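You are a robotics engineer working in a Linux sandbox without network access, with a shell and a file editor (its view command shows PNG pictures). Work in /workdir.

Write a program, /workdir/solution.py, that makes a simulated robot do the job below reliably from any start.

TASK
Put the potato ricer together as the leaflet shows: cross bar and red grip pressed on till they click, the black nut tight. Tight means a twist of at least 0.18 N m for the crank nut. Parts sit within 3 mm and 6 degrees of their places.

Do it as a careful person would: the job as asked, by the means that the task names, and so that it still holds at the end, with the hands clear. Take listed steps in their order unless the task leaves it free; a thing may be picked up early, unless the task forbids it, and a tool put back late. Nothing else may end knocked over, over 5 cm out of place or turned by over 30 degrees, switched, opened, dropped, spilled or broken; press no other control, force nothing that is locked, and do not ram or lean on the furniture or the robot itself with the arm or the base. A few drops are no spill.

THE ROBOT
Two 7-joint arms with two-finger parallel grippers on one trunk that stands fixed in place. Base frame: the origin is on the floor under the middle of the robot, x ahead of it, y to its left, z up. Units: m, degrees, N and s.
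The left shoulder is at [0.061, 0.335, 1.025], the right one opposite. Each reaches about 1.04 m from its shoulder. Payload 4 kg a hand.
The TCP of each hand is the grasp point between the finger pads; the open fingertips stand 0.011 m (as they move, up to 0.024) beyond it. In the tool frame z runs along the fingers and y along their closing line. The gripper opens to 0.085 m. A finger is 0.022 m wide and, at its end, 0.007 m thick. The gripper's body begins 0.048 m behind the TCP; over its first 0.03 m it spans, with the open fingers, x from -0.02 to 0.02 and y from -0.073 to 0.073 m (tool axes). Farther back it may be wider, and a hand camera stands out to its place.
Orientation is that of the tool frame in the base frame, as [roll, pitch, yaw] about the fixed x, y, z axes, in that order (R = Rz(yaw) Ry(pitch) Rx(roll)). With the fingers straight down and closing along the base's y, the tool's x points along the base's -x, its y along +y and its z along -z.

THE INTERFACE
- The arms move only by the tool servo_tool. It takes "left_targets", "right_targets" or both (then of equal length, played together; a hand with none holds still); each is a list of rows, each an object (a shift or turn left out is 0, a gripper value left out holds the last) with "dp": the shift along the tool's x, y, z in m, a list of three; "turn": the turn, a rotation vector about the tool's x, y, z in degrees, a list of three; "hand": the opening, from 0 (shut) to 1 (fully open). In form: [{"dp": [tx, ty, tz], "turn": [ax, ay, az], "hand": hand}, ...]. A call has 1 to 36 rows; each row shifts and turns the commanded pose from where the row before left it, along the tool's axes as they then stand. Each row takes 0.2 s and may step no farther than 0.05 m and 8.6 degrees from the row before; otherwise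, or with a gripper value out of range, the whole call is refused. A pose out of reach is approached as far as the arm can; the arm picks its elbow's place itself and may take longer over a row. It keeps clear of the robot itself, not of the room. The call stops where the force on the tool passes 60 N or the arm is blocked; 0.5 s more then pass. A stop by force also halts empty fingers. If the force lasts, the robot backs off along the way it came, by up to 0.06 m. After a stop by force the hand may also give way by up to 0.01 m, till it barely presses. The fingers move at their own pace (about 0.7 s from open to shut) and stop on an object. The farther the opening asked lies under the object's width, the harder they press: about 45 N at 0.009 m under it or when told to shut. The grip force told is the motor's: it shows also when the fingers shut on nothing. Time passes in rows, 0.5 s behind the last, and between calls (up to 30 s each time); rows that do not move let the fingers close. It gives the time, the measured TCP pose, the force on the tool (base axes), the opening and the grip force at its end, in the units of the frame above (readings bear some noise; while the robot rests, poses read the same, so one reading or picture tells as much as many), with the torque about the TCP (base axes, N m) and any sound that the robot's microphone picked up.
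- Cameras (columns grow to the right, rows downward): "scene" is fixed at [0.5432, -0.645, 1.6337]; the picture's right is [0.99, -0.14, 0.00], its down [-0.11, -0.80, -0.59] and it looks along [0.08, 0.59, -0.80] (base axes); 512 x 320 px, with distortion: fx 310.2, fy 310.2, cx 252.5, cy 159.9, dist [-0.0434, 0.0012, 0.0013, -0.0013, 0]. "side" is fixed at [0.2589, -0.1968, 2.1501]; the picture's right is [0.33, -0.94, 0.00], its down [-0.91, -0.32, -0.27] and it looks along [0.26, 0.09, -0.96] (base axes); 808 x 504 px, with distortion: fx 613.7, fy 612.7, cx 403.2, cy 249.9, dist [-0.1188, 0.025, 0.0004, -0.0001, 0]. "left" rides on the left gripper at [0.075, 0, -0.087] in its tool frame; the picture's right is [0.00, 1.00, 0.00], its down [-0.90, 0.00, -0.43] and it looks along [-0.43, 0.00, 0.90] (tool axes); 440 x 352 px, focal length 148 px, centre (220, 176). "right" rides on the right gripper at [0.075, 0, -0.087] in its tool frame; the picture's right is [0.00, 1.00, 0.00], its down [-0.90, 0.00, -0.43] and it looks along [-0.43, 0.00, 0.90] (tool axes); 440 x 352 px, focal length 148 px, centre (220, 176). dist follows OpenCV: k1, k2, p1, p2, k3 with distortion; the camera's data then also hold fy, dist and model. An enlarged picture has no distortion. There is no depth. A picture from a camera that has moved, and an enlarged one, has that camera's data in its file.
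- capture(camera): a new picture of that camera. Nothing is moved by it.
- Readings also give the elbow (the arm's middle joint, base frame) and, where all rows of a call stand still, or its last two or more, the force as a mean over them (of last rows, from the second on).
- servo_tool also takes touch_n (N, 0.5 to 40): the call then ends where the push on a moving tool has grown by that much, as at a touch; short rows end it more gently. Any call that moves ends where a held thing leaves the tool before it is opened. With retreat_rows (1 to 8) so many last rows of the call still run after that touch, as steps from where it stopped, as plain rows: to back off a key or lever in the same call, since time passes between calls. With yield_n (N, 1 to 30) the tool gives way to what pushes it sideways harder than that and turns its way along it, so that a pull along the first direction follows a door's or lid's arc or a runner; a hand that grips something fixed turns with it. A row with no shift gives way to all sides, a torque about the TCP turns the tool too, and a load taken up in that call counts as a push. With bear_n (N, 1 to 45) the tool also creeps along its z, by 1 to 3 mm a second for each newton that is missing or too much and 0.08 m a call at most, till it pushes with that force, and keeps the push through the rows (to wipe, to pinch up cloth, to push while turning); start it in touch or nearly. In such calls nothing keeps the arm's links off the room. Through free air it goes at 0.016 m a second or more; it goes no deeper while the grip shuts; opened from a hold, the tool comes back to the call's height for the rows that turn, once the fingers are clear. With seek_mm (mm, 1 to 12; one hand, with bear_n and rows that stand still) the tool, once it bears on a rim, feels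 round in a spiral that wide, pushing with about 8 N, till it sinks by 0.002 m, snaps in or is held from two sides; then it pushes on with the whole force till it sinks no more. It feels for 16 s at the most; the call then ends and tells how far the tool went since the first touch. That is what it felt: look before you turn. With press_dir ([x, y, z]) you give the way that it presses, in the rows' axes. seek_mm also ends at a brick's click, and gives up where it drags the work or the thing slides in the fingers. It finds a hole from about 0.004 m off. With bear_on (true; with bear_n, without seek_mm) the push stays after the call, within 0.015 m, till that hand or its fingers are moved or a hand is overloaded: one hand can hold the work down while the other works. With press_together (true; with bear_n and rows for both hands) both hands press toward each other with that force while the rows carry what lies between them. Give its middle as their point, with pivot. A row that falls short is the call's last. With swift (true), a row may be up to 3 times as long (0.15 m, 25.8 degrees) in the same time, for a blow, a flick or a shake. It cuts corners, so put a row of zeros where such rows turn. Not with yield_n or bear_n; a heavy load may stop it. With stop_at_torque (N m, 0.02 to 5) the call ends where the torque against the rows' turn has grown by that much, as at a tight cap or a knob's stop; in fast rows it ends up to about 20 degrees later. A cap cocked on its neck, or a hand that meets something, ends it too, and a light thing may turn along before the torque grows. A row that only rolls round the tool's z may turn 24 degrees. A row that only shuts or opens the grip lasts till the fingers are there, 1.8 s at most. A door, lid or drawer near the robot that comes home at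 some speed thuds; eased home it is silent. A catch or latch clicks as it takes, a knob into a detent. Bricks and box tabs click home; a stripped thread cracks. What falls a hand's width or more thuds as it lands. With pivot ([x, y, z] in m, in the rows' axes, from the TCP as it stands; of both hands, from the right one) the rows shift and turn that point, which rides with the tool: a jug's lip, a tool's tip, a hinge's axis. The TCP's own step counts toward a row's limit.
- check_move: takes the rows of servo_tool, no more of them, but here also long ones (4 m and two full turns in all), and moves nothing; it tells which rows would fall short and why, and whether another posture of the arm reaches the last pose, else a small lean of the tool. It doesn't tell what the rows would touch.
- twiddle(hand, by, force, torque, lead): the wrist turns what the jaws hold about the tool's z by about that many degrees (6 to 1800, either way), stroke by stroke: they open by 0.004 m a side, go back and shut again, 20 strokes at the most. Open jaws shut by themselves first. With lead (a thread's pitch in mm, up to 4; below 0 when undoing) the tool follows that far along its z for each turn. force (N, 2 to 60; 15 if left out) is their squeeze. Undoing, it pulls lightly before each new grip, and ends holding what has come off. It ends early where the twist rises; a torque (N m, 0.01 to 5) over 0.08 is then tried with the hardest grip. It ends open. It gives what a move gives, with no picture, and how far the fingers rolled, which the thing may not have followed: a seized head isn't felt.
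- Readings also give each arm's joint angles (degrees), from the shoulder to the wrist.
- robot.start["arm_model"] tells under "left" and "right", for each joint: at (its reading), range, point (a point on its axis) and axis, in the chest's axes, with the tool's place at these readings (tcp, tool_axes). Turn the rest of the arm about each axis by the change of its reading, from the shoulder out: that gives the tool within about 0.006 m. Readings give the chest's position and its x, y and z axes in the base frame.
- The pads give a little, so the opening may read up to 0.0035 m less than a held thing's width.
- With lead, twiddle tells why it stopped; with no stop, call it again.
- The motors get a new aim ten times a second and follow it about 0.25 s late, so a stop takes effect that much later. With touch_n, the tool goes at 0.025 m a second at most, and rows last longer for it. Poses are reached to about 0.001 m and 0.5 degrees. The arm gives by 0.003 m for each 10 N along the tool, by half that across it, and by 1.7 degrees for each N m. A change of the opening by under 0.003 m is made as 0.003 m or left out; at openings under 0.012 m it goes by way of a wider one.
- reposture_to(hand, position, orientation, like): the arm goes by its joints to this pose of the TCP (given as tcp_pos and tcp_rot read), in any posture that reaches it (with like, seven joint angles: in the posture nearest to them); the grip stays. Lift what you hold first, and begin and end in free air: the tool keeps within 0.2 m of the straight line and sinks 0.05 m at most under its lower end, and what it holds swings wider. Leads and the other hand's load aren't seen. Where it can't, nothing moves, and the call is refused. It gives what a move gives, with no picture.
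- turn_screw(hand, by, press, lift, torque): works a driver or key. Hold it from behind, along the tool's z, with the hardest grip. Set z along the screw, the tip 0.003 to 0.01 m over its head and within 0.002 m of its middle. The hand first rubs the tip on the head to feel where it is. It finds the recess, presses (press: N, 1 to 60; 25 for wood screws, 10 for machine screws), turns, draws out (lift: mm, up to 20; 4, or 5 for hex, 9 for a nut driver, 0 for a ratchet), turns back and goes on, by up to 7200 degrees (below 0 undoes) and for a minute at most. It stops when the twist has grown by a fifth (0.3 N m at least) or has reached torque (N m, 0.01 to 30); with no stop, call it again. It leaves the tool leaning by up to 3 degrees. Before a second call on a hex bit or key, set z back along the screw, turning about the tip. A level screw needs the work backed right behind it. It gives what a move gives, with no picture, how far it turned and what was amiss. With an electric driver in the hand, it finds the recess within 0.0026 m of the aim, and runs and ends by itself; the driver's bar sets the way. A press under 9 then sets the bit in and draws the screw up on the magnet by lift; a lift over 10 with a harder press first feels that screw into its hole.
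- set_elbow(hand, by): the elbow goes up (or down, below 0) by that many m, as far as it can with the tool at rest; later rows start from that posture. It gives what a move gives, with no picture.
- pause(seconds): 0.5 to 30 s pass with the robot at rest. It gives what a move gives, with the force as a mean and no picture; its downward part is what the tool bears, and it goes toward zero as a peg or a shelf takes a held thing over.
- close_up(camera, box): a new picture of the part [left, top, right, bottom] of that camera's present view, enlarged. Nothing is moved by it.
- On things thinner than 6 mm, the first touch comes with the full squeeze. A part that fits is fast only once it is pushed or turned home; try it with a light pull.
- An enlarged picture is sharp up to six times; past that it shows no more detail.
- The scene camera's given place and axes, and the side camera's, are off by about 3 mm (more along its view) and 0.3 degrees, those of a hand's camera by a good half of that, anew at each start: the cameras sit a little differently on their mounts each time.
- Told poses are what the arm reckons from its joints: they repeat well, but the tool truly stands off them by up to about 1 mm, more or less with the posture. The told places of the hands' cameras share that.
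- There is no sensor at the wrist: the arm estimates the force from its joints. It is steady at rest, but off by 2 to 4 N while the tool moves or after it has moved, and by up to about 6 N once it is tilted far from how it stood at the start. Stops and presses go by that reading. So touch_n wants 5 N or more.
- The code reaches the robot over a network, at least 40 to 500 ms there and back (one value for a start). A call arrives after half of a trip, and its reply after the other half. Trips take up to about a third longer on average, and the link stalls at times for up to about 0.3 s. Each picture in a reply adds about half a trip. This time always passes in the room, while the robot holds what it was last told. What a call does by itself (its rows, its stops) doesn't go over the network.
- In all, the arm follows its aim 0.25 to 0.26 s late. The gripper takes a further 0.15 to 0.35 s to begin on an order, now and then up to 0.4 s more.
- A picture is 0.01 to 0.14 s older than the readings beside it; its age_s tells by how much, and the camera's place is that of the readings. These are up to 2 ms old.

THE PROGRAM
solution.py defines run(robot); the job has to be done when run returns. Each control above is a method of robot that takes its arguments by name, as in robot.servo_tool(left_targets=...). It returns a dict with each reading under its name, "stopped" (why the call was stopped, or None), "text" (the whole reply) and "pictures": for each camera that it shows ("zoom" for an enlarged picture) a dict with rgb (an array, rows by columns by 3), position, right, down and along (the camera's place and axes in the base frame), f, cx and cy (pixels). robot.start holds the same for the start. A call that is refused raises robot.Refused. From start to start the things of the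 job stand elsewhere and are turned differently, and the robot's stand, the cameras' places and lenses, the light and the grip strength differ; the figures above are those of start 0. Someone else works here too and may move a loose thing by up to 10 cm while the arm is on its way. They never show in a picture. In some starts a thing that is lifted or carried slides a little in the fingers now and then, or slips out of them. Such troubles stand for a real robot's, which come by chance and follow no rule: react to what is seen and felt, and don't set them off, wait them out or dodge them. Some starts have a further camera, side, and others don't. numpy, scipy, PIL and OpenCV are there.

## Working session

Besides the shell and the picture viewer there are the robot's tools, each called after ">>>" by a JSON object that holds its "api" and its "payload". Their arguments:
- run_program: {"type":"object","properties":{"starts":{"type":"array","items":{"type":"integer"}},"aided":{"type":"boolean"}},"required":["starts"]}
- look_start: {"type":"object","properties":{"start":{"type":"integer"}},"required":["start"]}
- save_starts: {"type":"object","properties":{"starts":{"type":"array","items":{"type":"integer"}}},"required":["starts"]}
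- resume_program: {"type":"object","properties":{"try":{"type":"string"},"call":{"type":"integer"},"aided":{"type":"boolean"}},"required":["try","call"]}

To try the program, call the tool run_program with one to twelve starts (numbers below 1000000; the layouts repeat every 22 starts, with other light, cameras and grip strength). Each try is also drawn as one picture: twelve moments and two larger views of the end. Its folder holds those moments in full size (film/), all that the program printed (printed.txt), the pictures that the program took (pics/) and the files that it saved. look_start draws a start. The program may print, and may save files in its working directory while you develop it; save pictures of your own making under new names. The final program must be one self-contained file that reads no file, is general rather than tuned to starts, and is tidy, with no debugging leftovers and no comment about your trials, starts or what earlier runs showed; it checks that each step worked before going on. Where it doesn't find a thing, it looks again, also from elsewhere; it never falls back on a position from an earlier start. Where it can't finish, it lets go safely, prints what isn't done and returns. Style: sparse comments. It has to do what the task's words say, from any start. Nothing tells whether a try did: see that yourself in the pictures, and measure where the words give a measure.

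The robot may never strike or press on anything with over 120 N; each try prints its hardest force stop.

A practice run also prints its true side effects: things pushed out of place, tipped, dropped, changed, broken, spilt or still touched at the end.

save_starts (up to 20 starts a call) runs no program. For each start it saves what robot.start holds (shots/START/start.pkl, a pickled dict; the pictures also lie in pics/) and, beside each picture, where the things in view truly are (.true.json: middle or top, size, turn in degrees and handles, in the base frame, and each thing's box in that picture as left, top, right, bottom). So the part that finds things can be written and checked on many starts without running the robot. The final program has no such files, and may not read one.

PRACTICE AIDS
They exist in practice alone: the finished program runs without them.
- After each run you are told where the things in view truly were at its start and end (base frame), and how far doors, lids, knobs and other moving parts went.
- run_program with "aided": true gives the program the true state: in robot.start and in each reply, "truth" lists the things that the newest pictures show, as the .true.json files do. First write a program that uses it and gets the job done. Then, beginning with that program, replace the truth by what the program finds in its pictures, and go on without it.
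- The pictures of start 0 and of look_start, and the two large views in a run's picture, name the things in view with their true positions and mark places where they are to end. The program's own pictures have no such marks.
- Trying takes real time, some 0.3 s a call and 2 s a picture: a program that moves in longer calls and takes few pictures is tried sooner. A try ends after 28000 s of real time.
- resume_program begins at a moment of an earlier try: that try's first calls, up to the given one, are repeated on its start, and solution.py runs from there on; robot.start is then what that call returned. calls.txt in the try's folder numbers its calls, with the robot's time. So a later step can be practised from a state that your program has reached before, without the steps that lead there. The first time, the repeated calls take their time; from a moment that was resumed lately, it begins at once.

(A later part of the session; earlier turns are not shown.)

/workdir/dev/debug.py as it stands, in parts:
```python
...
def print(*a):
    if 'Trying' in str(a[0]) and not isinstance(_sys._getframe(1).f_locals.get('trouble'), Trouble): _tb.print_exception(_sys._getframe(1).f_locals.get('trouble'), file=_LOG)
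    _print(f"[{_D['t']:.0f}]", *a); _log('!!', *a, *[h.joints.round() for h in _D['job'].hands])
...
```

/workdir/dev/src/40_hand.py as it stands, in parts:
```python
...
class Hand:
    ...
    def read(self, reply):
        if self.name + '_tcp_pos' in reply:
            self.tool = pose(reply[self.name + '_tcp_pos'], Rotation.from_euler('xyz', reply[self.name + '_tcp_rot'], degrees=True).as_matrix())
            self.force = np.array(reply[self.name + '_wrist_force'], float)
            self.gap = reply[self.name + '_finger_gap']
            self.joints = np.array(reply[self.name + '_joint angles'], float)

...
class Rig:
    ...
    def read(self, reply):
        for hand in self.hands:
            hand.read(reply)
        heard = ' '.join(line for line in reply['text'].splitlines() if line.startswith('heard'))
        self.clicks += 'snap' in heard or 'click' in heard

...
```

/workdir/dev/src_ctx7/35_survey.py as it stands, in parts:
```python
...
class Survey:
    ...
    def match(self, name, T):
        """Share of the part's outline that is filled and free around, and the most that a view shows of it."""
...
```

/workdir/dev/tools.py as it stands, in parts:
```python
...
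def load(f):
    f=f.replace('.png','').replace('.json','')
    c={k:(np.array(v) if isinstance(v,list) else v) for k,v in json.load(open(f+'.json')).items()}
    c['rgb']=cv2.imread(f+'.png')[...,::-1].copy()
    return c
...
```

```bash
cd /workdir; cat dev/src/50_plan.py; grep -n "PARTS = " -B12 -A22 dev/src/20_models.py
```

```text
# ---------------------------------------------------------------- planning

# width: across the grasp; floor: height of the fingertips on the part; waist: where it is taken if it lies;
# seat: height of its base when on; entry: where that first meets the assembly; slack: if it stops no higher
# than this over its seat, it isn't caught; period: of its yaw, 0 if round; sag: how far a long part
# may slide down without leaving the fingers.
Part = namedtuple('Part', 'width floor waist seat entry slack period sag', defaults=[0.0])
PARTS = {
    'disc': Part(0.014, 0.0050, None, 0.770, 0.780, 0.0028, 0),
    'paddle': Part(0.010, 0.0460, 0.072, 0.773, 0.793, 0.0045, 180, 0.04),
    'spring': Part(0.017, 0.0210, 0.025, 0.801, 0.882, 0.0060, 0),
    'bar': Part(0.022, 0.0040, 0.031, 0.834, 0.871, 0.0050, 180),
    'crank': Part(0.022, 0.0022, 0.026, 0.859, 0.882, 0.0040, 360),
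    'nut': Part(0.029, 0.0030, 0.010, 0.877, 0.882, 0.0028, 0),
    'grip': Part(0.028, 0.0160, 0.025, 0.865, 0.887, 0.0060, 0),
}
TIGHT_NUT = 0.871
CRANK_RADIUS = 0.072
PIN_WIDTH = 0.008
TILTS = (0, 10, 20, 30, 40, -10, -20, -30, -40)
HEADINGS = np.arange(-180, 180, 15)
ROOM = 0.012
SPREAD = 0.016
PASSING = 1.02

Grasp = namedtuple('Grasp', 'tool width exact')
Move = namedtuple('Move', 'cost hand grasp goal approach slide')


def pinch(point, floor, heading, tilt, width, roll=0, corner=0.006):
    """The tool pose whose pads reach down to floor along the plumb line through point."""
    R, tip = tool_axes(heading, tilt, roll), finger_reach(width)
    contact = R @ [-corner * np.clip(tilt / (25 if corner < 0.008 else 5), -1, 1), 0, tip - 0.011 + corner]
    depth = np.abs(R[2]) @ [0.011, (width + SPREAD) / 2 + 0.006, tip]
    return pose(at(point - contact, floor + depth), R)


def holds(name, T, awkward):
    """Where a part can be taken: (point, floor, heading, width, extra cost); None marks a grasp fit for assembly."""
    part, base, yaw = PARTS[name], T[:3, 3], yaw_of(T)
    if upside_down(T) and part.period:
        spots, width = ([(x, 0, 12.5) for x in (-50, 50)], part.width) if name == 'bar' else ([(50, 0, 3)], 0.016)
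        return [(p, p[2] - 0.009, yaw + a, width, 0) for p in apply(T, np.array(spots) / 1000) for a in (0, 180)]
    if upside_down(T):
        return [(base, TABLE + 0.005, heading, part.width, 0) for heading in HEADINGS]
    if lies(T):
        along, corners, found = bearing(T[:3, 2]), apply(T, MODELS[name].corners), []
        offset, width = (CRANK_RADIUS, PIN_WIDTH) if name == 'crank' else (0, part.width)
        for shift, twist in itertools.product(*[(0, -0.006, 0.006), (0, -8, 8)] if awkward else [(0,), (0,)]):
            point = apply(T, (offset, 0, part.waist + shift))
            floor = max(point[2] - (0.005 if name == 'nut' else 0.012), TABLE + 0.002)
            found += [(point, floor, along + twist + a, width, abs(twist) / 8 + abs(shift) * 100) for a in (0, 180)]
        for a in range(15, 166, 5 if awkward else 15) if name == 'grip' else ():
            across = corners @ unit(along + a + 90)
            point = (corners[across.argmin()] + corners[across.argmax()]) / 2
            found += [(point, TABLE + 0.002, along + a + b, np.ptp(across), 2) for b in (0, 180)]
        return found
    floor, headings = base[2] + part.floor, range(0, 360, 5) if awkward else HEADINGS
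    found = [(base, floor, heading, part.width, None) for heading in ((yaw, yaw + 180) if name in ('bar', 'crank') else headings)]
    if name == 'crank':
        found += [(apply(T, (CRANK_RADIUS, 0, 0)), base[2] + 0.009, heading, PIN_WIDTH, 1.5) for heading in headings]
    if name == 'bar':
        found += [(apply(T, (x, 0, 0)), floor, yaw + a, part.width, abs(x) / 0.04)
                  for x in (-0.075, -0.05, -0.025, 0.025, 0.05, 0.075) for a in (0, 180)]
        found += [(base, base[2] + 0.016, heading, part.width, 1.5) for heading in headings]
    return found


def grasps(name, T, awkward=False):
    """Grasps with a cost for each. The awkward ones lean sideways too; they only serve to fetch a part."""
    tilts = range(-45, 71, 5) if awkward else TILTS + (45, 52, 60) * lies(T)
    rolls = (0, -8, 8, -15, 15) if awkward else (0,)
    return [(Grasp(pinch(point, floor, heading, tilt, width, roll), width, extra is None and not roll),
             (tilt / 30) ** 2 + 0.3 * (tilt < 0) + (extra or 0) + 0.3 * abs(roll))
            for point, floor, heading, width, extra in holds(name, T, awkward) for tilt in tilts for roll in rolls]


def receptions(name, T):
    """The tool poses that take a long part by its hub, from its upper side, while it is held on end."""
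    tools = [T @ pinch((0, 0, 0), PARTS[name].floor + 0.001, heading, tilt, PARTS[name].width) for heading in (0, 180) for tilt in (25, -25)]
    return sorted(tools, key=lambda tool: tool[2, 2])[:2]


def crowding(room):
    return np.inf if room < 0.003 else 4 * (1 - min(room / ROOM, 1)) ** 2


def cheapest(*moves):
    return min(filter(None, moves), key=lambda move: move.cost, default=None)


class Obstacles:
    def __init__(self, things, keep=None):
        self.points = np.vstack([apply(T, model.skin) for model, T in things] + [[(0, 0, 0)]])
        if keep:
            self.points = self.points[keep(self.points)]
        self.known = {}

    def tree(self):
        return cKDTree(self.points)

    def room(self, tool, gap):
        """The least distance between the gripper and anything; the pads may come nearer to the table."""
        key = np.round(np.r_[tool[:3].ravel(), gap] * 1000).astype(int).tobytes()
            boxes = hand_boxes(gap)
            lowest = tool[2, 3] + np.minimum(*(boxes * tool[2, :3]).transpose(1, 0, 2)).sum(1) - TABLE
            local = (self.points - tool[:3, 3]) @ tool[:3, :3]
            local = local[(np.abs(local[:, 0] - 0.022) < 0.105) & (np.abs(local[:, 1]) < 0.1) & (local[:, 2] < 0.05)]
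            outside = np.maximum(np.maximum(boxes[:, None, 0] - local, local - boxes[:, None, 1]), 0)
            self.known[key] = min(np.sqrt((outside ** 2).sum(-1).min(initial=0.025 ** 2)), lowest[:4].min() + 0.010, lowest[4:].min())

    def part_room(self, name, T):
        skin = MODELS[name].skin
        return min(self.tree.query(apply(T, skin[::1 + len(skin) // 700]), distance_upper_bound=0.03)[0].min(), 0.03)

    def room_along(self, tool, gap, shift):
        steps = np.linspace(0, 1, 2 + int(norm(shift) / 0.02))
        return min(self.room(shifted(tool, s * shift), gap) for s in steps)


def way_out(name, T, obstacles):
    """The level shifts after which a part can be lifted straight up, shortest first."""
    def clear_above(shift):
        return all(obstacles.part_room(name, shifted(T, shift + UP * z)) > min(0.008, z / 3) for z in np.arange(0.004, 0.12, 0.008))

    if clear_above(np.zeros(3)):
        return [np.zeros(3)]
    found, now = [], min(obstacles.part_room(name, T) - 0.001, 0.004)
    for angle in yaw_of(T) + np.arange(0, 360, 30):
        for length in np.arange(0.01, 0.22, 0.01):
            if obstacles.part_room(name, shifted(T, length * unit(angle) + 0.002 * UP)) < now:
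                break
            if clear_above((length - 0.01) * unit(angle)):
                found.append(length * unit(angle))
                break
    return sorted(found, key=norm) or [np.zeros(3)]


class Planner:
    """Chooses hand, grasp and goal for one part, with the other things as they stand."""

    def __init__(self, hands, name, things, seats, barred):
        self.hands, self.name, self.seats, self.barred = hands, name, seats, barred
        self.around = Obstacles(things)
        axis = seats[0][0][:2, 3]
        self.at_seat = Obstacles(things, lambda p: norm(p[:, :2] - axis) > 0.0135)

    def taking(self, hand, T, grasp, slides):
        """The cost of getting at a grasp and away with the part, the way in and the way out."""
        tool, gap, best = grasp.tool, grasp.width + SPREAD, (np.inf, None, None)
        if self.around.room(tool, gap) < 0.003:
            return best
        height = apply(T, MODELS[self.name].corners)[:, 2].max() + finger_reach(gap) + 0.02 - tool[2, 3]
        for slide in slides[:4]:
            out = min(self.around.room_along(tool, grasp.width, slide), self.around.room_along(shifted(tool, slide), grasp.width, 0.1 * UP))
            out = crowding(out) + 10 * norm(slide) + hand.strain(shifted(tool, slide + 0.03 * UP))
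            for approach in (UP * height, tool[:3, 2] * height / tool[2, 2]):
                cost = out + crowding(self.around.room_along(tool, gap, approach)) + hand.strain(shifted(tool, approach))
                if cost < best[0] - 0.5:
                    best = (cost, approach, slide)
        return best

    def best(self, T, goals, seating=False, awkward=False, hands=None):
        """The cheapest move of the part from T to one of the goals, which are (pose, cost)."""
        options = [g for g in grasps(self.name, T, awkward) if g[0].exact or not seating]
        if not options or not goals:
            return None
        hands = hands or self.hands
        tools = np.array([g.tool for g, _ in options])
        ends = np.array([G for G, _ in goals])[None] @ (inverse(T) @ tools)[:, None]
        lift = PARTS[self.name].entry + 0.012 - goals[0][0][2, 3] if seating else 0.03
        raised = ends.copy()
        raised[..., 2, 3] += lift
        costs = np.array([c for _, c in options])[:, None] + np.array([c for _, c in goals])
        costs = np.where((ends[..., 2, 2] < (-0.3 if awkward else -0.45)) & (np.abs(ends[..., 2, 1] - tools[:, None, 2, 1]) < 0.1), costs + 3 * (1 + ends[..., 2, 2]) ** 2, np.inf)
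        costs = np.array([costs + 2 * h.strain(tools)[:, None] + (2 if seating else 1) * h.strain(raised) for h in hands])
        there, slides = self.at_seat if seating else self.around, way_out(self.name, T, self.around)
        best = Move(np.inf, *[None] * 5)
        for h, g in zip(*np.unravel_index(np.argsort(costs.min(2), axis=None), costs.shape[:2])):
            hand, grasp = hands[h], options[g][0]
            if not costs[h, g].min() < best.cost:
                break
            if any(hand is other and np.abs(grasp.tool - tool).max() < 0.1 for other, tool in self.barred):
                continue
            extra, approach, slide = self.taking(hand, T, grasp, slides)
            for k in np.argsort(costs[h, g]):
                cost = costs[h, g, k] + max(extra - 2 * hand.strain(grasp.tool), 0)
                if not cost < best.cost:
                    break
                cost += crowding(there.room_along(ends[g, k], grasp.width + 0.012, lift * UP))
                if cost < best.cost:
                    best = Move(cost, hand, grasp, goals[k][0], approach, slide)
        return best if best.hand else None

    def spots(self, table_room, near):
        """A few free places on the table that are handy for either arm or for both."""
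        need = MODELS[self.name].radius + 0.025
        places = np.array([(x, y, TABLE + 0.01) for x in np.arange(0.50, 0.78, 0.02) for y in np.arange(-0.56, 0.57, 0.02)])
        flat = cKDTree(self.around.points[self.around.points[:, 2] < 0.95, :2])
        room = np.minimum(flat.query(places[:, :2])[0], table_room(places) - 0.01) - need
        found = []
        for wish in (near, (0.62, 0.33), (0.62, -0.33), (0.55, 0.1), (0.55, -0.1)):
            costs = norm(places[:, :2] - wish[:2]) + 2 * np.maximum(0.03 - room, 0) + 9 * (room < -0.01)
            if costs.min() < 9 and all(norm(places[costs.argmin()] - p) > 0.05 for p in found):
                found.append(places[costs.argmin()])
        return [at(p, 0) for p in found]

    def offering(self, T, spots):
        """The move that holds a long part on end over a free spot, with its upper side toward the other hand."""
        moves = []
        for awkward, (giver, taker) in itertools.product((False, True), (self.hands, self.hands[::-1])):
            poses = [upright(at(spot, PASSING), 90 * giver.side) @ pose(R=tipped(100) @ spin(UP, a)) for spot in spots for a in (0, 180)]
            goals = [(G, 10 * awkward + taker.strain(np.array(receptions(self.name, G))).max()) for G in poses]
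            moves.append(self.best(T, goals, awkward=awkward, hands=[giver]))
        return cheapest(*moves)

    def staging(self, T, spots):
        """The move to a pose on the table from which the part is nearer to being put on."""
        standing, stages = resting(self.name, STANDING), []
        for spot in spots:
            onward = None
            for yaw in HEADINGS:
                G = upright(spot, yaw) @ standing
                if onward is None or PARTS[self.name].period and yaw % 30 == 0:
                    onward = self.best(G, self.seats, seating=True) or False
                if onward and (yaw % 30 == 0 or not PARTS[self.name].period):
                    stages.append((G, 5 + onward.cost + norm((spot - T[:3, 3])[:2])))
        staged = self.best(T, stages)
        if lies(T) and (staged is None or staged.cost > 14):
            attitudes = [tipped(89) @ spin(UP, a) for a in HEADINGS] if upside_down(T) else [spin(UP, -yaw_of(T)) @ T[:3, :3]]
            lying, turns = [resting(self.name, R) for R in attitudes], []
            for spot, yaw in itertools.product(spots, range(0, 360, 45)):
                onward = self.best(upright(spot, yaw) @ lying[0], stages)
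                if onward:
                    turns += [(upright(spot, yaw) @ L, 5 + onward.cost + norm((spot - T[:3, 3])[:2])) for L in lying]
            staged, stages = cheapest(staged, self.best(T, turns)), turns
        if staged is None or staged.cost > 20:
            staged = cheapest(staged, self.best(T, stages, awkward=True))
        return staged

    def plan(self, T, table_room):
        """The next move: onto the assembly if that is easy, else to a handier pose."""
        direct = None if lies(T) else self.best(T, self.seats, seating=True)
        if direct and direct.cost < 7:
            return direct, True
        spots = self.spots(table_room, T[:3, 3])
        staged = self.offering(T, spots) if upside_down(T) and PARTS[self.name].period else self.staging(T, spots)
        if direct and (staged is None or direct.cost < staged.cost):
            return direct, True
        if staged is None:
            raise Trouble(f'no hand can get at the {NAMES[self.name]}')
        return staged, False
```

```bash
cd /workdir; cat > dev/ins.py <<'E'
import re,glob,sys
part=sys.argv[1]; lo=int(sys.argv[2]) if len(sys.argv)>2 else 26
for f in sorted(glob.glob('/workdir/runs/*/log.txt')):
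    n=int(f.split('/')[-2][:3])
    if n<lo: continue
    L=open(f).read().splitlines()
    idx=[i for i,l in enumerate(L) if f'plan {part} ' in l and 'FINAL' in l]
    if not idx: continue
    i=idx[-1]; out=[f.split('/')[-2], L[i].split()[3], L[i].split('->')[1].split(']')[1]+']']
    for l in L[i:]:
        if 'STEP' in l and ('None' not in l or len(out)>0 and out[-1]=='|S'): break
        if 'STEP' in l: out.append('|S'); k=len(out); continue
        m=re.search(r'sight \w+ .* err \[(.*?)\] yaw (\S+)',l)
        if m: s=[float(x) for x in m[1].split()]
        m=re.search(r'held \w+ .* rot (\S+) \| nominal err \[(.*?)\]',l)
        if m: h=[float(x) for x in m[2].split()]
        m=re.search(r'aligned \[(.*?)\]',l)
        if m and '|S' not in out:
            a=[float(x) for x in m[1].split()]
            try: out.append(f'off({s[0]-h[0]+a[0]:.1f},{s[1]-h[1]+a[1]:.1f}) al({a[0]:.1f},{a[1]:.1f})')
            except Exception: pass
        m=re.search(r'feel (\w+) f .* h (\S+)',l)
        if m: out.append('F'+m[2])
        m=re.search(r'first touch: \[(.*?)\]',l)
        if m: out.append('seek'+str([round(float(x)*1000,1) for x in m[1].split(',')]))
        m=re.search(r'bear (\d+) \{\}',l)
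        if m: out.append('B'+m[1])
        if 'snap' in l: out.append('SNAP')
        if '!!' in l: out.append('!!')
    print(*out[:26])
E
python dev/ins.py grip | cut -c1-200; echo; python dev/ins.py bar | cut -c1-200
```

```text
026_start19 right  [30. 20.  0.] off(-0.5,0.7) al(-0.2,-0.3) F-0.5 B18 off(-1.5,0.9) al(-1.1,0.9) SNAP B22 !! !!
026_start22 right  [30. 10.  0.] off(-0.2,-0.1) al(-0.0,0.0) F-0.6 B18 off(-0.8,-0.4) al(-0.3,0.2) SNAP B22 !! !!
026_start30 right  [30. 10.  0.] off(0.1,-0.7) al(-0.4,0.4) F-0.2 B18 off(0.9,-1.9) al(-0.2,-0.5) B22 SNAP B32 !! !!
026_start33 right  [15. 20.  0.] off(0.6,0.9) al(0.3,0.0) F20.1 seek[0.2, -2.0, -20.7] B18 off(-0.0,0.4) al(-0.4,-0.5) SNAP B22 !! !!
027_start12 right  [30. 10.  0.] off(-1.0,0.4) al(0.6,-0.8) F-0.2 B18 off(-1.8,1.4) al(-0.5,0.3) B22 B32 SNAP B40 !! !!
027_start14 left  [-30.  20.   0.] off(-0.3,1.5) al(0.9,0.4) F-0.3 B18 off(-1.9,1.6) al(-0.5,0.8) B22 SNAP B32 !! !!
027_start15 left  [-30.  10.   0.] off(3.4,0.6) al(0.4,0.7) F19.4 seek[-2.7, -1.8, -20.9] B18 off(1.8,-0.5) al(-0.4,-0.3) SNAP B22 !! !!
027_start17 left  [-30.  20.   0.] off(-1.8,1.4) al(-0.3,-0.2) F0.1 B18 off(-1.2,2.7) al(0.2,-0.3) B22 SNAP B32 !! !!
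028_start21 left  [-45.  10.   0.] off(2.1,-0.9) al(-0.0,-0.4) F0.2 B18 off(1.9,-0.1) al(0.1,0.0) SNAP B22 !! !!
028_start23 left  [-30.  10.   0.] off(-0.1,1.9) al(1.3,0.3) F-0.5 B18 off(-0.8,0.6) al(0.1,0.4) B22 B32 SNAP B40 !! !!
028_start25 left  [-30.  10.   0.] off(-0.5,1.6) al(-0.4,0.1) F-0.0 B18 off(0.3,1.3) al(-0.1,0.1) B22 SNAP B32 !! !!
028_start27 right  [30. -0.  0.] off(2.5,-0.6) al(0.2,-0.6) F-0.4 B18 off(1.9,-0.0) al(0.3,0.1) B22 SNAP B32 !! !!
029_start26 right  [30. -0.  0.] off(1.7,-0.1) al(0.2,0.2) F-0.6 SNAP B18 !! !!
029_start38 left  [-45.  10.   0.] off(0.2,-0.3) al(-0.1,0.1) F-0.2 B18 off(0.2,-0.6) al(0.0,0.5) SNAP B22 !! !!
029_start42 left  [-30.  -0.   0.] off(1.5,1.2) al(0.3,0.1) F-0.1 B18 off(1.8,-0.3) al(0.3,-0.9) B22 B32 SNAP B40 !! !!
029_start43 right  [15. -0.  0.] off(2.6,0.2) al(0.2,-0.0) F-0.1 B18 off(1.4,0.7) al(-0.3,0.2) SNAP B22 !! !!
037_start24 left  [-30.  20.   0.] off(-0.7,-0.7) al(0.3,0.1) F-0.3 B18 |S B22 SNAP B32
037_start28 left  [-30.  -0.   0.] off(-0.1,0.0) al(-1.0,-0.6) F-0.3 B18 |S B22 SNAP B32
037_start40 left  [-30.  20.   0.] off(-2.8,1.8) al(-0.5,0.3) F-0.3 B18 |S B22 SNAP B32
037_start55 left  [-30.  10.   0.] off(1.1,1.0) al(-0.4,-0.1) F-0.3 B18 |S B22 B32 SNAP B40
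046_start44 left  [-30.  10.   0.] off(2.9,-0.6) al(-0.5,-0.1) F0.4 B18 |S SNAP B22
046_start48 right  [30. -0.  0.] off(-0.0,-0.6) al(-0.3,-0.3) F-0.5 B18 |S B22 SNAP B32
046_start60 left  [-45.  10.   0.] off(1.7,-1.0) al(-0.0,-0.4) F-0.3 B18 |S B22 SNAP B32
046_start64 left  [-30.  -0.   0.] off(2.0,0.6) al(-0.3,0.4) F0.0 B18 |S SNAP B22
051_start200 left  [-45.  10.   0.] off(0.9,-1.4) al(0.1,-0.8) F20.2 seek[8.8, -0.2, -6.7] F13.0 seek[-2.1, -1.1, -0.5] F12.7 off(-0.5,0.6) al(0.2,-0.1) F23.1 seek[-6.4, 2.2, -43.0] B18 |S B22 B32 B40
051_start201 left  [-30.  10.   0.] off(0.7,1.4) al(0.3,-0.2) F-0.3 B18 |S B22 SNAP B32
051_start202 right  [30. -0.  0.] off(1.2,-0.3) al(0.1,-0.1) F0.5 B18 |S SNAP B22
051_start203 left  [-30.  20.   0.] off(-2.1,0.7) al(-0.4,-0.1) F0.0 B18 |S B22 SNAP B32

026_start19 left  [-92.  20.   0.] off(1.2,0.8) al(0.9,0.8) F0.2 B18 off(-0.4,0.2) al(-0.5,0.4) SNAP B22 off(0.3,-0.8) al(-0.1,-0.1) F-0.3 B8 off(0.5,0.6) al(0.3,-0.6) F-0.4 B8 F-123.9 off(-0.5,0.7) a
026_start22 right  [70. 20.  0.] off(-0.6,-0.2) al(-0.2,-0.2) F0.3 B18 off(-0.5,-0.6) al(-0.1,-0.4) SNAP B22 off(-0.3,-0.6) al(0.7,0.1) F9.0 seek[0.4, 0.4, -0.1] B8 off(-0.1,0.2) al(0.1,-0.3) F-0.4 B8
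026_start30 left  [-10.  30.   0.] off(1.1,-0.2) al(-0.1,0.3) F0.7 B18 off(0.8,-1.1) al(-0.6,-0.2) SNAP B22 off(0.9,-1.2) al(-0.1,0.4) F-0.1 B8 off(1.4,0.1) al(0.3,-0.4) F-0.5 B8 !! F-113.6 F-125.7 of
026_start33 left  [-0. 20.  0.] off(0.6,-0.7) al(0.3,-0.9) F0.4 SNAP B18 off(-0.3,-0.8) al(0.1,-0.3) F-0.7 B8 off(-0.2,-0.1) al(-0.1,-0.2) F-0.4 B8 F-113.7 F-124.6 off(0.6,0.9) al(0.3,0.0) F20.1 seek[
027_start12 left  [-90.  10.   0.] off(-0.3,1.2) al(0.4,0.3) F0.3 B18 off(-0.1,0.3) al(0.2,0.2) B22 SNAP B32 off(-0.3,0.7) al(0.1,0.7) F-0.3 B8 off(-0.5,-0.2) al(-0.0,0.1) F-0.5 B8 F-113.4 F-125.2 off
027_start14 left  [-90.  10.   0.] off(-0.3,0.6) al(0.7,-0.4) F0.3 B18 off(-0.1,-0.5) al(0.7,-0.5) B22 SNAP B32 off(-0.9,0.6) al(0.4,0.2) F-1.0 B8 off(-0.8,0.9) al(-0.6,0.4) F-0.4 B8 F-123.9 off(-0.3,
027_start15 left  [ 0. 40.  0.] off(-0.0,0.5) al(-0.0,0.1) F3.1 seek[-7.6, -1.2, -0.3] B18 off(0.1,0.1) al(-0.2,-0.2) B22 SNAP B32 !! off(-0.6,0.5) al(-0.4,-0.2) F-0.4 B8 off(0.2,1.7) al(0.2,1.0) F-0.
027_start17 left  [-97.  20.  -0.] F-91.6 off(0.0,0.0) al(-0.3,0.3) F0.7 B18 off(1.0,0.7) al(0.3,0.2) SNAP B22 off(1.4,-0.5) al(0.8,0.1) F-0.7 B8 off(0.1,0.2) al(0.4,-0.1) F-0.6 B8 F-125.0 off(-1.8,1.
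028_start21 left  [-97.  30.   0.] off(-0.4,0.9) al(-0.3,-0.1) F1.1 B18 off(-2.2,-0.8) al(0.2,-0.1) SNAP B22 off(0.2,-0.4) al(-0.5,-0.1) F0.3 B8 off(-0.3,-0.9) al(0.3,-0.7) F-2.8 B8 F-123.0 off(2.1,-0
028_start23 left  [-96.  -0.   0.] off(0.4,1.0) al(0.1,-0.2) F0.0 B18 off(0.6,0.8) al(0.5,-0.1) B22 SNAP B32 off(-2.1,-0.2) al(-0.4,-0.2) F-0.6 B8 off(0.3,-0.8) al(0.3,-0.4) F-0.6 B8 F-124.0 off(-0.1,
028_start25 left  [-94.  20.   0.] off(1.1,0.4) al(0.4,0.1) F5.1 seek[-7.9, 2.5, -0.7] B18 off(0.3,-0.9) al(-0.0,-0.4) B22 SNAP B32 off(1.6,0.4) al(-0.3,0.1) F-0.3 B8 off(-0.7,0.1) al(0.1,0.4) F-0.3 B
028_start27 left  [-87.  20.   0.] off(0.2,0.5) al(0.9,0.3) F0.8 SNAP B18 off(1.4,-0.7) al(-0.5,-0.5) F-0.3 B8 off(0.9,-0.4) al(0.6,-0.7) F-1.5 B8 F-125.3 off(2.5,-0.6) al(0.2,-0.6) F-0.4 B18 off(1.9,
029_start26 right  [90. 20.  0.] off(-0.4,0.9) al(-0.2,0.4) F0.4 B18 off(0.1,0.2) al(0.1,0.1) SNAP B22 off(0.8,1.4) al(0.8,0.8) F-0.1 B8 !! off(-0.7,0.6) al(-0.3,0.8) F-0.5 B8 F-113.6 F-124.7 off(1.7,
029_start38 right  [84. -0.  0.] off(-0.6,0.3) al(-0.4,0.0) F0.2 B18 off(-0.3,0.3) al(-0.7,-0.1) SNAP B22 !! !! off(-1.1,0.3) al(0.3,0.1) F10.0 seek[1.1, -0.7, 0.0] B8 off(-3.9,2.6) al(-1.4,0.2) F3.7 
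029_start42 left  [-84.  20.   0.] off(-0.2,0.1) al(0.2,0.0) F13.9 seek[-4.5, 0.0, -14.8] B18 off(0.4,0.3) al(-0.1,-0.3) SNAP B22 off(1.5,0.0) al(0.4,-0.4) F8.9 seek[0.1, 0.5, -0.2] B8 off(0.4,0.3) al
029_start43 left  [-97.  30.  -0.] off(-0.5,-0.3) al(0.0,-0.2) F2.7 B18 off(0.9,-0.7) al(0.9,-0.2) SNAP B22 off(-0.4,-0.2) al(-0.2,0.0) F-0.2 B8 off(-0.4,0.7) al(-0.1,0.2) F-0.4 B8 F-124.0 off(2.6,0.2
030_start11 left  [-3. 20.  0.] off(1.1,0.6) al(1.0,0.2) F0.4 B18 |S B22 SNAP B32
030_start27 left  [-87.  20.   0.] off(-0.5,1.4) al(-0.2,0.9) F0.4 SNAP B18 |S
037_start24 left  [-95.  40.   0.] off(-0.4,0.6) al(0.2,0.4) F0.3 B18 |S SNAP B22
037_start28 left  [-85.  10.   0.] off(0.2,0.1) al(-0.3,-0.2) F0.4 B18 |S SNAP B22
037_start40 left  [-110.   10.   -0.] off(0.6,0.5) al(0.1,0.5) F0.3 B18 |S B22 SNAP B32
037_start55 left  [-21.  10.   0.] F-92.1 off(-2.1,0.1) al(-0.6,-0.3) F0.2 SNAP B18 |S
041_start1 left  [-95.  -0.   0.] F-65.2 !!
041_start12 left  [-90.  10.   0.] F13.0 F-33.2 !!
041_start14 left  [-88.  10.   0.] !!
041_start7 left  [-91.  -0.   0.] !!
043_start1 left  [-95.  -0.   0.] off(-1.0,1.1) al(-0.7,0.1) F0.3 B18 |S SNAP B22
045_start12 left  [-90.  10.   0.] off(-0.0,0.1) al(-0.1,0.1) F0.5 B18 |S B22 SNAP B32
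046_start44 right  [69. 20.  0.] off(-0.4,1.4) al(-0.1,-0.2) F13.4 seek[-1.9, -13.3, -0.4] B18 |S B22 SNAP B32
046_start48 right  [90. 20.  0.] off(0.7,-0.5) al(-0.1,-0.4) F0.4 B18 |S B22 SNAP B32
046_start60 right  [85. -0.  0.] off(0.0,0.6) al(-0.3,0.6) F0.5 SNAP B18 |S
046_start64 left  [-84.  20.   0.] off(0.0,-0.7) al(-0.1,0.6) F0.5 B18 |S B22 SNAP B32 !!
049_start103 left  [ 0. 10.  0.] off(0.0,-0.6) al(0.5,0.0) F1.0 B18 |S B22 SNAP B32 F-105.1 !!
051_start200 left  [-95.  40.  -0.] off(0.2,-0.9) al(0.3,-0.3) F0.4 SNAP B18 |S
051_start201 left  [-94.  20.  -0.] off(-0.9,-0.1) al(0.2,0.2) F0.2 B18 |S B22 SNAP B32
051_start202 right  [90. 20.  0.] off(0.3,0.5) al(0.4,0.5) F13.5 seek[1.5, -0.1, -14.8] B18 |S B22 B32 B40 B45 !! B22 B32 B40 B45 !! B22 B32 B40 B45 !! B22 B32 B40
051_start203 left  [-87.  20.   0.] off(0.4,2.0) al(0.3,0.8) F0.3 B18 |S B22 SNAP B32
```

```bash
cd /workdir; sed -n 143,152p runs/051_start202/calls.txt | cut -c1-300; ls runs/051_start202 | head -30; grep -h "bear \(18\|22\|32\|40\) " runs/0{37,46,51}*/log.txt | cut -c1-120 | head -70
```

```text
143 185.1 s servo_tool
144 186.1 s servo_tool
145 187.9 s servo_tool
146 189.8 s servo_tool
147 191.7 s servo_tool
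148 193.5 s servo_tool
149 195.4 s servo_tool
150 196.8 s servo_tool
151 197.8 s servo_tool
152 199.6 s servo_tool
calls.txt
dbg_001_ident_disc.jpg
dbg_001_ident_disc.pkl
dbg_002_insp_disc.jpg
dbg_002_insp_disc.pkl
dbg_003_held_disc.jpg
dbg_003_held_disc.pkl
dbg_004_sight_disc.jpg
dbg_004_sight_disc.pkl
dbg_005_held_disc.jpg
dbg_005_held_disc.pkl
dbg_006_held_disc.jpg
dbg_006_held_disc.pkl
dbg_007_ident_paddle.jpg
dbg_007_ident_paddle.pkl
dbg_008_insp_paddle.jpg
dbg_008_insp_paddle.pkl
dbg_009_insp_paddle.jpg
dbg_009_insp_paddle.pkl
dbg_010_held_paddle.jpg
dbg_010_held_paddle.pkl
dbg_011_sight_paddle.jpg
dbg_011_sight_paddle.pkl
dbg_012_held_paddle.jpg
dbg_012_held_paddle.pkl
dbg_013_held_paddle.jpg
dbg_013_held_paddle.pkl
dbg_014_ident_spring.jpg
dbg_014_ident_spring.pkl
dbg_015_insp_spring.jpg
[189|128]    bear 18 {} f [-0.1  1.8 16.1] h -0.4
[206|139]    bear 22 {} f [-4.7  4.4 20.4] [ 0.6506 -0.0814  0.8824]
[626|389]    bear 18 {} f [-1.1  2.3 16.6] h -0.7
[643|402]    bear 22 {} f [-1.9  0.6 22.1] [ 0.6941 -0.0255  0.9287]
[645|403]    bear 32 {} f [-2.2  1.3 30.8] [ 0.695  -0.0264  0.9276]
[277|157]    bear 18 {} f [-5.1  1.  16.5] h 0.1
[295|169]    bear 22 {} f [-6.6  3.3 20.7] [ 0.6573 -0.0076  0.8829]
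[825|434]    bear 18 {} f [-3.9  1.1 17. ] h -0.6
[845|447]    bear 22 {} f [-3.9  1.6 22.3] [ 0.5848 -0.0121  0.9275]
[848|448]    bear 32 {} f [-6.5  2.8 32.4] [ 0.5852 -0.0124  0.9262]
[219|137]    bear 18 {} f [-3.8 -0.2 16.5] h 0.1
[238|150]    bear 22 {} f [-8.1  4.1 22.1] [0.704  0.0429 0.8837]
[240|151]    bear 32 {} f [-10.8   5.7  31.8] [0.7034 0.0433 0.8826]
[758|436]    bear 18 {} f [-4.1  1.3 16.5] h -0.7
[776|449]    bear 22 {} f [-3.8 -0.3 20.9] [ 0.7138 -0.0242  0.9293]
[778|450]    bear 32 {} f [-7.1  2.  31.1] [ 0.7149 -0.0241  0.9284]
[256|170]    bear 18 {} f [-5.4  2.  17. ] h -1.2
[771|481]    bear 18 {} f [-2.  -0.6 17.1] h -0.8
[788|494]    bear 22 {} f [-2.7  0.4 21.8] [0.6682 0.0557 0.9285]
[790|495]    bear 32 {} f [-3.6  1.5 31.5] [0.669  0.0554 0.9285]
[792|496]    bear 40 {} f [-3.7  2.1 39.7] [0.6694 0.0554 0.9274]
[221|155]    bear 18 {} f [-1.3  5.2 16.5] h 0.3
[236|168]    bear 22 {} f [-4.  -4.  22.2] [ 0.7003 -0.0721  0.8826]
[238|169]    bear 32 {} f [-7.3 -5.7 32.1] [ 0.7001 -0.0725  0.8815]
[645|433]    bear 18 {} f [-8.4  4.5 16.3] h -0.4
[658|444]    bear 22 {} f [-6.2  1.9 21.7] [ 0.6369 -0.0538  0.9273]
[149|135]    bear 18 {} f [-1.6 -0.2 16.3] h -0.1
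[165|147]    bear 22 {} f [-4.2 -1.3 21.4] [0.6726 0.0047 0.8833]
[167|148]    bear 32 {} f [-8.  -4.1 32.2] [0.6727 0.0047 0.882 ]
[564|417]    bear 18 {} f [-3.5 -0.3 18. ] h -0.8
[598|440]    bear 22 {} f [-4.4  0.6 21.6] [ 0.5988 -0.0014  0.9271]
[600|441]    bear 32 {} f [-7.2  2.5 32.7] [ 0.5986 -0.0019  0.9262]
[236|154]    bear 18 {} f [-4.9 -5.  15.6] h -0.9
[698|425]    bear 18 {} f [-3.4  2.5 16.5] h -0.5
[714|437]    bear 22 {} f [-5.1  1.1 21.3] [ 0.5571 -0.0527  0.9272]
[717|438]    bear 32 {} f [-7.5  3.  31.5] [ 0.5572 -0.0535  0.9264]
[204|165]    bear 18 {} f [-2.6  2.5 16.5] h 0.3
[215|175]    bear 22 {} f [-4.3  5.7 21. ] [ 0.6633 -0.0119  0.8836]
[217|176]    bear 32 {} f [-10.5   7.5  32.2] [ 0.6624 -0.0116  0.8826]
[581|439]    bear 18 {} f [-2.1  0.8 16.5] h -0.6
[594|451]    bear 22 {} f [-2.   1.8 21.4] [ 0.5918 -0.0168  0.9261]
[156|133]    bear 18 {} f [-3.3  4.3 17.1] h -0.6
[608|419]    bear 18 {} f [ 0.4  3.1 16.6] h -21.6
[620|429]    bear 22 {} f [-0.1  1.9 -1.2] [ 0.5703 -0.0662  0.8858]
[622|430]    bear 32 {} f [-6.1  8.3 24.2] [ 0.5704 -0.0666  0.8674]
[623|431]    bear 40 {} f [-10.7  12.3  40.4] [ 0.5705 -0.0666  0.8673]
[167|132]    bear 18 {} f [-0.2  0.2 15.8] h 0.0
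[181|144]    bear 22 {} f [-5.4  3.3 21.2] [ 0.674  -0.0016  0.8834]
[183|145]    bear 32 {} f [-9.4  5.1 32.4] [ 0.6738 -0.0013  0.8823]
[585|404]    bear 18 {} f [-2.3 -0.5 16.4] h -0.9
[599|416]    bear 22 {} f [ 0.4  1.  21. ] [ 0.6401 -0.0621  0.9283]
[601|417]    bear 32 {} f [-1.7  1.8 31.6] [ 0.6406 -0.0624  0.9274]
[174|135]    bear 18 {} f [-7.3 -4.2 16.8] h -1.4
[190|146]    bear 22 {} f [-6.5 -4.1 22.6] [0.6799 0.0045 0.8833]
[192|147]    bear 32 {} f [-5.1 -2.6 32.7] [0.6814 0.0069 0.883 ]
[194|148]    bear 40 {} f [-7.9 -4.3 40.7] [0.6815 0.0068 0.8829]
[219|167]    bear 22 {} f [-8.3 -2.3 21.1] [0.681  0.0021 0.883 ]
[221|168]    bear 32 {} f [-7.3 -4.5 32.8] [0.6824 0.0027 0.8829]
[223|169]    bear 40 {} f [-10.8  -6.6  40.5] [0.6824 0.0028 0.8828]
[248|188]    bear 22 {} f [-5.8  3.6 21.2] [0.6798 0.0016 0.8824]
[250|189]    bear 32 {} f [-9.5  4.7 31.5] [0.6802 0.0011 0.8824]
[252|190]    bear 40 {} f [-12.3   6.1  40.8] [0.6803 0.001  0.8823]
[279|211]    bear 22 {} f [-6.6  3.2 21.7] [ 0.6795 -0.0001  0.8823]
[281|212]    bear 32 {} f [-9.   6.5 31.5] [0.6807 0.001  0.8826]
[283|213]    bear 40 {} f [-12.1   8.3  39.9] [0.6808 0.0008 0.8826]
[309|234]    bear 22 {} f [-5.9  2.3 21.6] [ 0.6777 -0.0009  0.8825]
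[746|510]    bear 18 {} f [-4.4 -0.5 16.2] h -0.8
[779|532]    bear 22 {} f [-6.3  0.2 21.2] [0.6024 0.0025 0.9268]
[150|140]    bear 18 {} f [-6.4  4.2 16.3] h 0.1
[162|151]    bear 22 {} f [-7.4  5.6 21.4] [ 0.6698 -0.0564  0.8834]
```

```bash
cd /workdir; for p in disc paddle spring crank nut; do echo == $p; python dev/ins.py $p | grep -v "^04[13]" | awk '{ s=$1; for(i=2;i<=NF;i++){ if($i ~ /^B8/){print s; break}; if($i ~ /^(F|seek|-?[0-9.]+[,\]]|off)/) s=s" "$i } }' | grep -E "seek|F[3-9]|F[1-9][0-9]" | cut -c1-190; done
```

```text
== disc
026_start19 0.] off(-0.9,-0.2) F4.0 seek[-0.9, 0.2, -5.9]
027_start14 0.] off(-3.1,-0.5) F3.9 seek[-2.9, 1.9, -1.5]
029_start42 0.] off(-0.8,0.3) F4.2 seek[-5.3, -1.9, -1.0]
037_start28 0.] off(-2.2,-0.9) F3.6 seek[-3.1, -0.8, -6.4]
037_start40 0.] off(-3.1,0.0) F4.7 seek[0.6, 0.7, -5.1]
046_start44 0.] off(-2.5,0.6) F4.1 seek[0.7, 0.9, -5.2]
046_start60 0.] off(-2.2,0.2) F6.6 seek[0.1, 1.7, -6.2]
046_start64 0.] off(-2.2,-0.8) F3.5 seek[-4.0, 1.1, -1.6]
== paddle
028_start21 0.] off(-2.7,0.1) F5.0 seek[0.3, -2.1, -0.2] F4.7 off(-1.1,-0.4) F-1.5
029_start38 0.] off(-1.4,-1.6) F3.0
029_start42 0.] off(-1.9,0.4) F19.8 seek[2.0, 0.1, -20.0]
== spring
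027_start14 0.] off(-0.3,-0.2) F56.5 seek[-0.4, -5.3, -57.8]
027_start17 0.] off(-0.9,1.3) F56.3 seek[1.0, -2.2, -57.6]
028_start25 0.] off(0.5,-0.2) F56.4 seek[1.2, -3.1, -0.1]
046_start44 0.] off(-0.2,1.2) F66.5 seek[-0.7, -0.7, -57.7]
== crank
026_start22 0.] off(-0.3,-0.6) F9.0 seek[0.4, 0.4, -0.1]
029_start38 0.] off(-1.1,0.3) F10.0 seek[1.1, -0.7, 0.0]
029_start42 0.] off(1.5,0.0) F8.9 seek[0.1, 0.5, -0.2]
030_start27 0.] off(0.9,-0.7) F10.0 seek[-2.0, -0.1, -10.2]
037_start28 0.] off(0.6,-0.3) F9.8 seek[0.0, 0.4, -0.2]
037_start40 0.] off(-1.2,-0.2) F9.5 seek[0.7, 0.0, -10.1]
046_start44 0.] off(-1.6,-0.2) F9.0 seek[0.8, -0.4, 0.0]
051_start200 0.] off(1.2,-0.1) F22.3 seek[0.2, -1.2, -0.1]
== nut
029_start38 0.] off(-3.9,2.6) F3.7 seek[2.6, -0.3, -5.0]
030_start27 0.] off(-0.7,-0.7) F4.0 seek[-0.3, -0.8, -0.3]
037_start40 0.] off(0.8,0.3) F3.6 seek[-3.5, -1.0, -5.0]
```

```bash
cd /workdir/dev; cat > e_tmp.py <<'E'
import pickle,glob,numpy as np
for f in sorted(glob.glob('../runs/051_start202/dbg_*.pkl'))[17:36]:
    d=pickle.load(open(f,'rb')); t=d['truth']
    b=t['bowl']; y=np.radians(b['yaw']); ax=np.array(b['centre'][:2])+0.0497*np.array([np.cos(y),np.sin(y)])+0.009*np.array([-np.sin(y),np.cos(y)])
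    print(f.split('/')[-1], ax.round(4), b['yaw'], *[(n,t[n]['centre'],t[n]['yaw'],t[n]['tilt'],t[n]['foot_top_z']) for n in ('bar','paddle','disc')])
E
python e_tmp.py; ls ../runs/051_start202/dbg_*sight_bar*.jpg ../runs/051_start202/dbg_*held_bar*.jpg
```

```text
dbg_018_held_spring.pkl [6.71e-01 3.00e-04] -90.0 ('bar', [0.52, 0.219, 0.752], 82.0, 0, [0.74, 0.764]) ('paddle', [0.671, 0.0, 0.827], -29.0, 0, [0.773, 0.882]) ('disc', [0.671, 0.0, 0.781], -81.0, 0, [0.77, 0.793])
dbg_019_held_spring.pkl [6.71e-01 3.00e-04] -90.0 ('bar', [0.52, 0.219, 0.752], 82.0, 0, [0.74, 0.764]) ('paddle', [0.671, 0.0, 0.827], -29.0, 0, [0.773, 0.882]) ('disc', [0.671, 0.0, 0.781], -81.0, 0, [0.77, 0.793])
dbg_020_ident_bar.pkl [6.71e-01 3.00e-04] -90.0 ('bar', [0.52, 0.219, 0.752], 82.0, 0, [0.74, 0.764]) ('paddle', [0.672, 0.0, 0.827], -29.0, 0, [0.773, 0.882]) ('disc', [0.671, 0.0, 0.781], -81.0, 0, [0.77, 0.793])
dbg_021_insp_bar.pkl [6.71e-01 3.00e-04] -90.0 ('bar', [0.52, 0.219, 0.752], 82.0, 0, [0.74, 0.764]) ('paddle', [0.672, 0.0, 0.827], -29.0, 0, [0.773, 0.882]) ('disc', [0.671, 0.0, 0.781], -81.0, 0, [0.77, 0.793])
dbg_022_held_bar.pkl [6.71e-01 3.00e-04] -90.0 ('bar', [0.52, 0.219, 0.752], 82.0, 0, [0.74, 0.764]) ('paddle', [0.672, 0.0, 0.827], -29.0, 0, [0.773, 0.882]) ('disc', [0.671, 0.0, 0.781], -81.0, 0, [0.77, 0.793])
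dbg_023_sight_bar.pkl [6.71e-01 3.00e-04] -90.0 ('bar', [0.633, -0.036, 0.895], 90.0, 0, [0.883, 0.908]) ('paddle', [0.672, 0.0, 0.827], -29.0, 0, [0.773, 0.882]) ('disc', [0.671, 0.0, 0.781], -81.0, 0, [0.77, 0.793])
dbg_024_held_bar.pkl [6.71e-01 3.00e-04] -90.0 ('bar', [0.633, -0.036, 0.895], 90.0, 0, [0.883, 0.908]) ('paddle', [0.672, 0.0, 0.827], -29.0, 0, [0.773, 0.882]) ('disc', [0.671, 0.0, 0.781], -81.0, 0, [0.77, 0.793])
dbg_025_held_bar.pkl [6.71e-01 3.00e-04] -90.0 ('bar', [0.675, 0.001, 0.845], 90.0, 0, [0.833, 0.857]) ('paddle', [0.673, 0.001, 0.828], -29.0, 3, [0.77, 0.886]) ('disc', [0.671, 0.0, 0.781], -81.0, 0, [0.77, 0.793])
dbg_026_sight_bar.pkl [6.71e-01 3.00e-04] -90.0 ('bar', [0.675, 0.002, 0.845], 97.0, 0, [0.833, 0.857]) ('paddle', [0.673, 0.001, 0.828], -30.0, 3, [0.77, 0.886]) ('disc', [0.671, 0.0, 0.781], -80.0, 0, [0.77, 0.793])
dbg_027_sight_bar.pkl [6.71e-01 3.00e-04] -90.0 ('bar', [0.675, 0.002, 0.845], 97.0, 0, [0.833, 0.857]) ('paddle', [0.673, 0.001, 0.828], -30.0, 3, [0.77, 0.886]) ('disc', [0.671, 0.0, 0.781], -80.0, 0, [0.77, 0.793])
dbg_028_sight_bar.pkl [6.71e-01 3.00e-04] -90.0 ('bar', [0.674, 0.001, 0.845], 97.0, 0, [0.833, 0.857]) ('paddle', [0.673, 0.001, 0.828], -29.0, 2, [0.771, 0.884]) ('disc', [0.672, 0.0, 0.781], -81.0, 0, [0.77, 0.793])
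dbg_029_sight_bar.pkl [6.71e-01 3.00e-04] -90.0 ('bar', [0.673, 0.0, 0.845], 97.0, 0, [0.833, 0.857]) ('paddle', [0.672, 0.0, 0.827], -29.0, 0, [0.773, 0.882]) ('disc', [0.672, 0.0, 0.781], -80.0, 0, [0.77, 0.793])
dbg_030_ident_crank.pkl [6.71e-01 3.00e-04] -90.0 ('bar', [0.671, 0.0, 0.845], 97.0, 0, [0.833, 0.857]) ('paddle', [0.672, 0.0, 0.827], -29.0, 0, [0.773, 0.882]) ('disc', [0.672, 0.0, 0.781], -80.0, 0, [0.77, 0.793])
dbg_031_insp_crank.pkl [6.71e-01 3.00e-04] -90.0 ('bar', [0.671, 0.0, 0.845], 97.0, 0, [0.833, 0.857]) ('paddle', [0.672, 0.0, 0.827], -29.0, 0, [0.773, 0.882]) ('disc', [0.672, 0.0, 0.781], -80.0, 0, [0.77, 0.793])
dbg_032_held_crank.pkl [6.71e-01 3.00e-04] -90.0 ('bar', [0.671, 0.0, 0.845], 97.0, 0, [0.833, 0.857]) ('paddle', [0.672, 0.0, 0.827], -29.0, 0, [0.773, 0.882]) ('disc', [0.672, 0.0, 0.781], -80.0, 0, [0.77, 0.793])
dbg_033_sight_crank.pkl [6.71e-01 3.00e-04] -90.0 ('bar', [0.671, 0.0, 0.845], 97.0, 0, [0.833, 0.857]) ('paddle', [0.672, 0.0, 0.827], -29.0, 0, [0.773, 0.882]) ('disc', [0.672, 0.0, 0.781], -80.0, 0, [0.77, 0.793])
dbg_034_held_crank.pkl [6.71e-01 3.00e-04] -90.0 ('bar', [0.671, 0.0, 0.845], 97.0, 0, [0.833, 0.857]) ('paddle', [0.672, 0.0, 0.827], -29.0, 0, [0.773, 0.882]) ('disc', [0.672, 0.0, 0.781], -80.0, 0, [0.77, 0.793])
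dbg_035_held_crank.pkl [6.71e-01 3.00e-04] -90.0 ('bar', [0.671, 0.0, 0.845], 97.0, 0, [0.833, 0.857]) ('paddle', [0.672, 0.0, 0.827], -29.0, 0, [0.773, 0.882]) ('disc', [0.672, 0.0, 0.781], -80.0, 0, [0.77, 0.793])
dbg_036_ident_nut.pkl [6.71e-01 3.00e-04] -90.0 ('bar', [0.671, 0.0, 0.845], 97.0, 0, [0.833, 0.857]) ('paddle', [0.672, 0.0, 0.827], -29.0, 0, [0.773, 0.882]) ('disc', [0.672, 0.0, 0.781], -80.0, 0, [0.77, 0.793])
../runs/051_start202/dbg_022_held_bar.jpg
../runs/051_start202/dbg_023_sight_bar.jpg
../runs/051_start202/dbg_024_held_bar.jpg
../runs/051_start202/dbg_025_held_bar.jpg
../runs/051_start202/dbg_026_sight_bar.jpg
../runs/051_start202/dbg_027_sight_bar.jpg
../runs/051_start202/dbg_028_sight_bar.jpg
../runs/051_start202/dbg_029_sight_bar.jpg
```

```bash
cd /workdir/dev; cat > e_tmp.py <<'E'
import re,glob
for f in sorted(glob.glob('/workdir/runs/*/log.txt')):
    n=int(f.split('/')[-2][:3])
    if n in (41,43,45,49,50): continue
    L=open(f).read().splitlines(); last=None; plan=''
    for i,l in enumerate(L):
        m=re.match(r'\[(\d+)\|(\d+)\]',l)
        if not m: continue
        if ' plan ' in l: last=None; plan=l
        if ' held ' in l and last is None: last=(int(m[1]),int(m[2]),l.split()[2])
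        if 'left the tool' in l and last and 'something' not in L[min(i+1,len(L)-1)]:
            print(f.split('/')[-2], last[2], 'dt',int(m[1])-last[0],'dcalls',int(m[2])-last[1], 'FINAL' in plan, re.search(r'row \d+',l)[0], 'thud' in l)
            last=None
E
python e_tmp.py; ls -d ../runs/*/log.txt | wc -l
```

```text
022_start16 disc dt 2 dcalls 2 True row 1 False
022_start16 disc dt 2 dcalls 1 True row 1 False
022_start16 stopped dt 0 dcalls 0 True row 1 False
026_start22 grip dt 3 dcalls 2 True row 6 False
027_start15 bar dt 44 dcalls 28 True row 1 False
027_start17 disc dt 2 dcalls 1 True row 1 False
028_start25 bar dt 3 dcalls 2 True row 1 False
028_start25 bar dt 6 dcalls 2 True row 18 True
029_start38 disc dt 2 dcalls 2 True row 1 False
029_start38 crank dt 2 dcalls 2 True row 1 False
029_start38 crank dt 2 dcalls 2 True row 1 False
029_start43 bar dt 2 dcalls 2 True row 1 False
037_start55 nut dt 4 dcalls 2 True row 6 False
046_start64 bar dt 3 dcalls 2 True row 9 True
67
```

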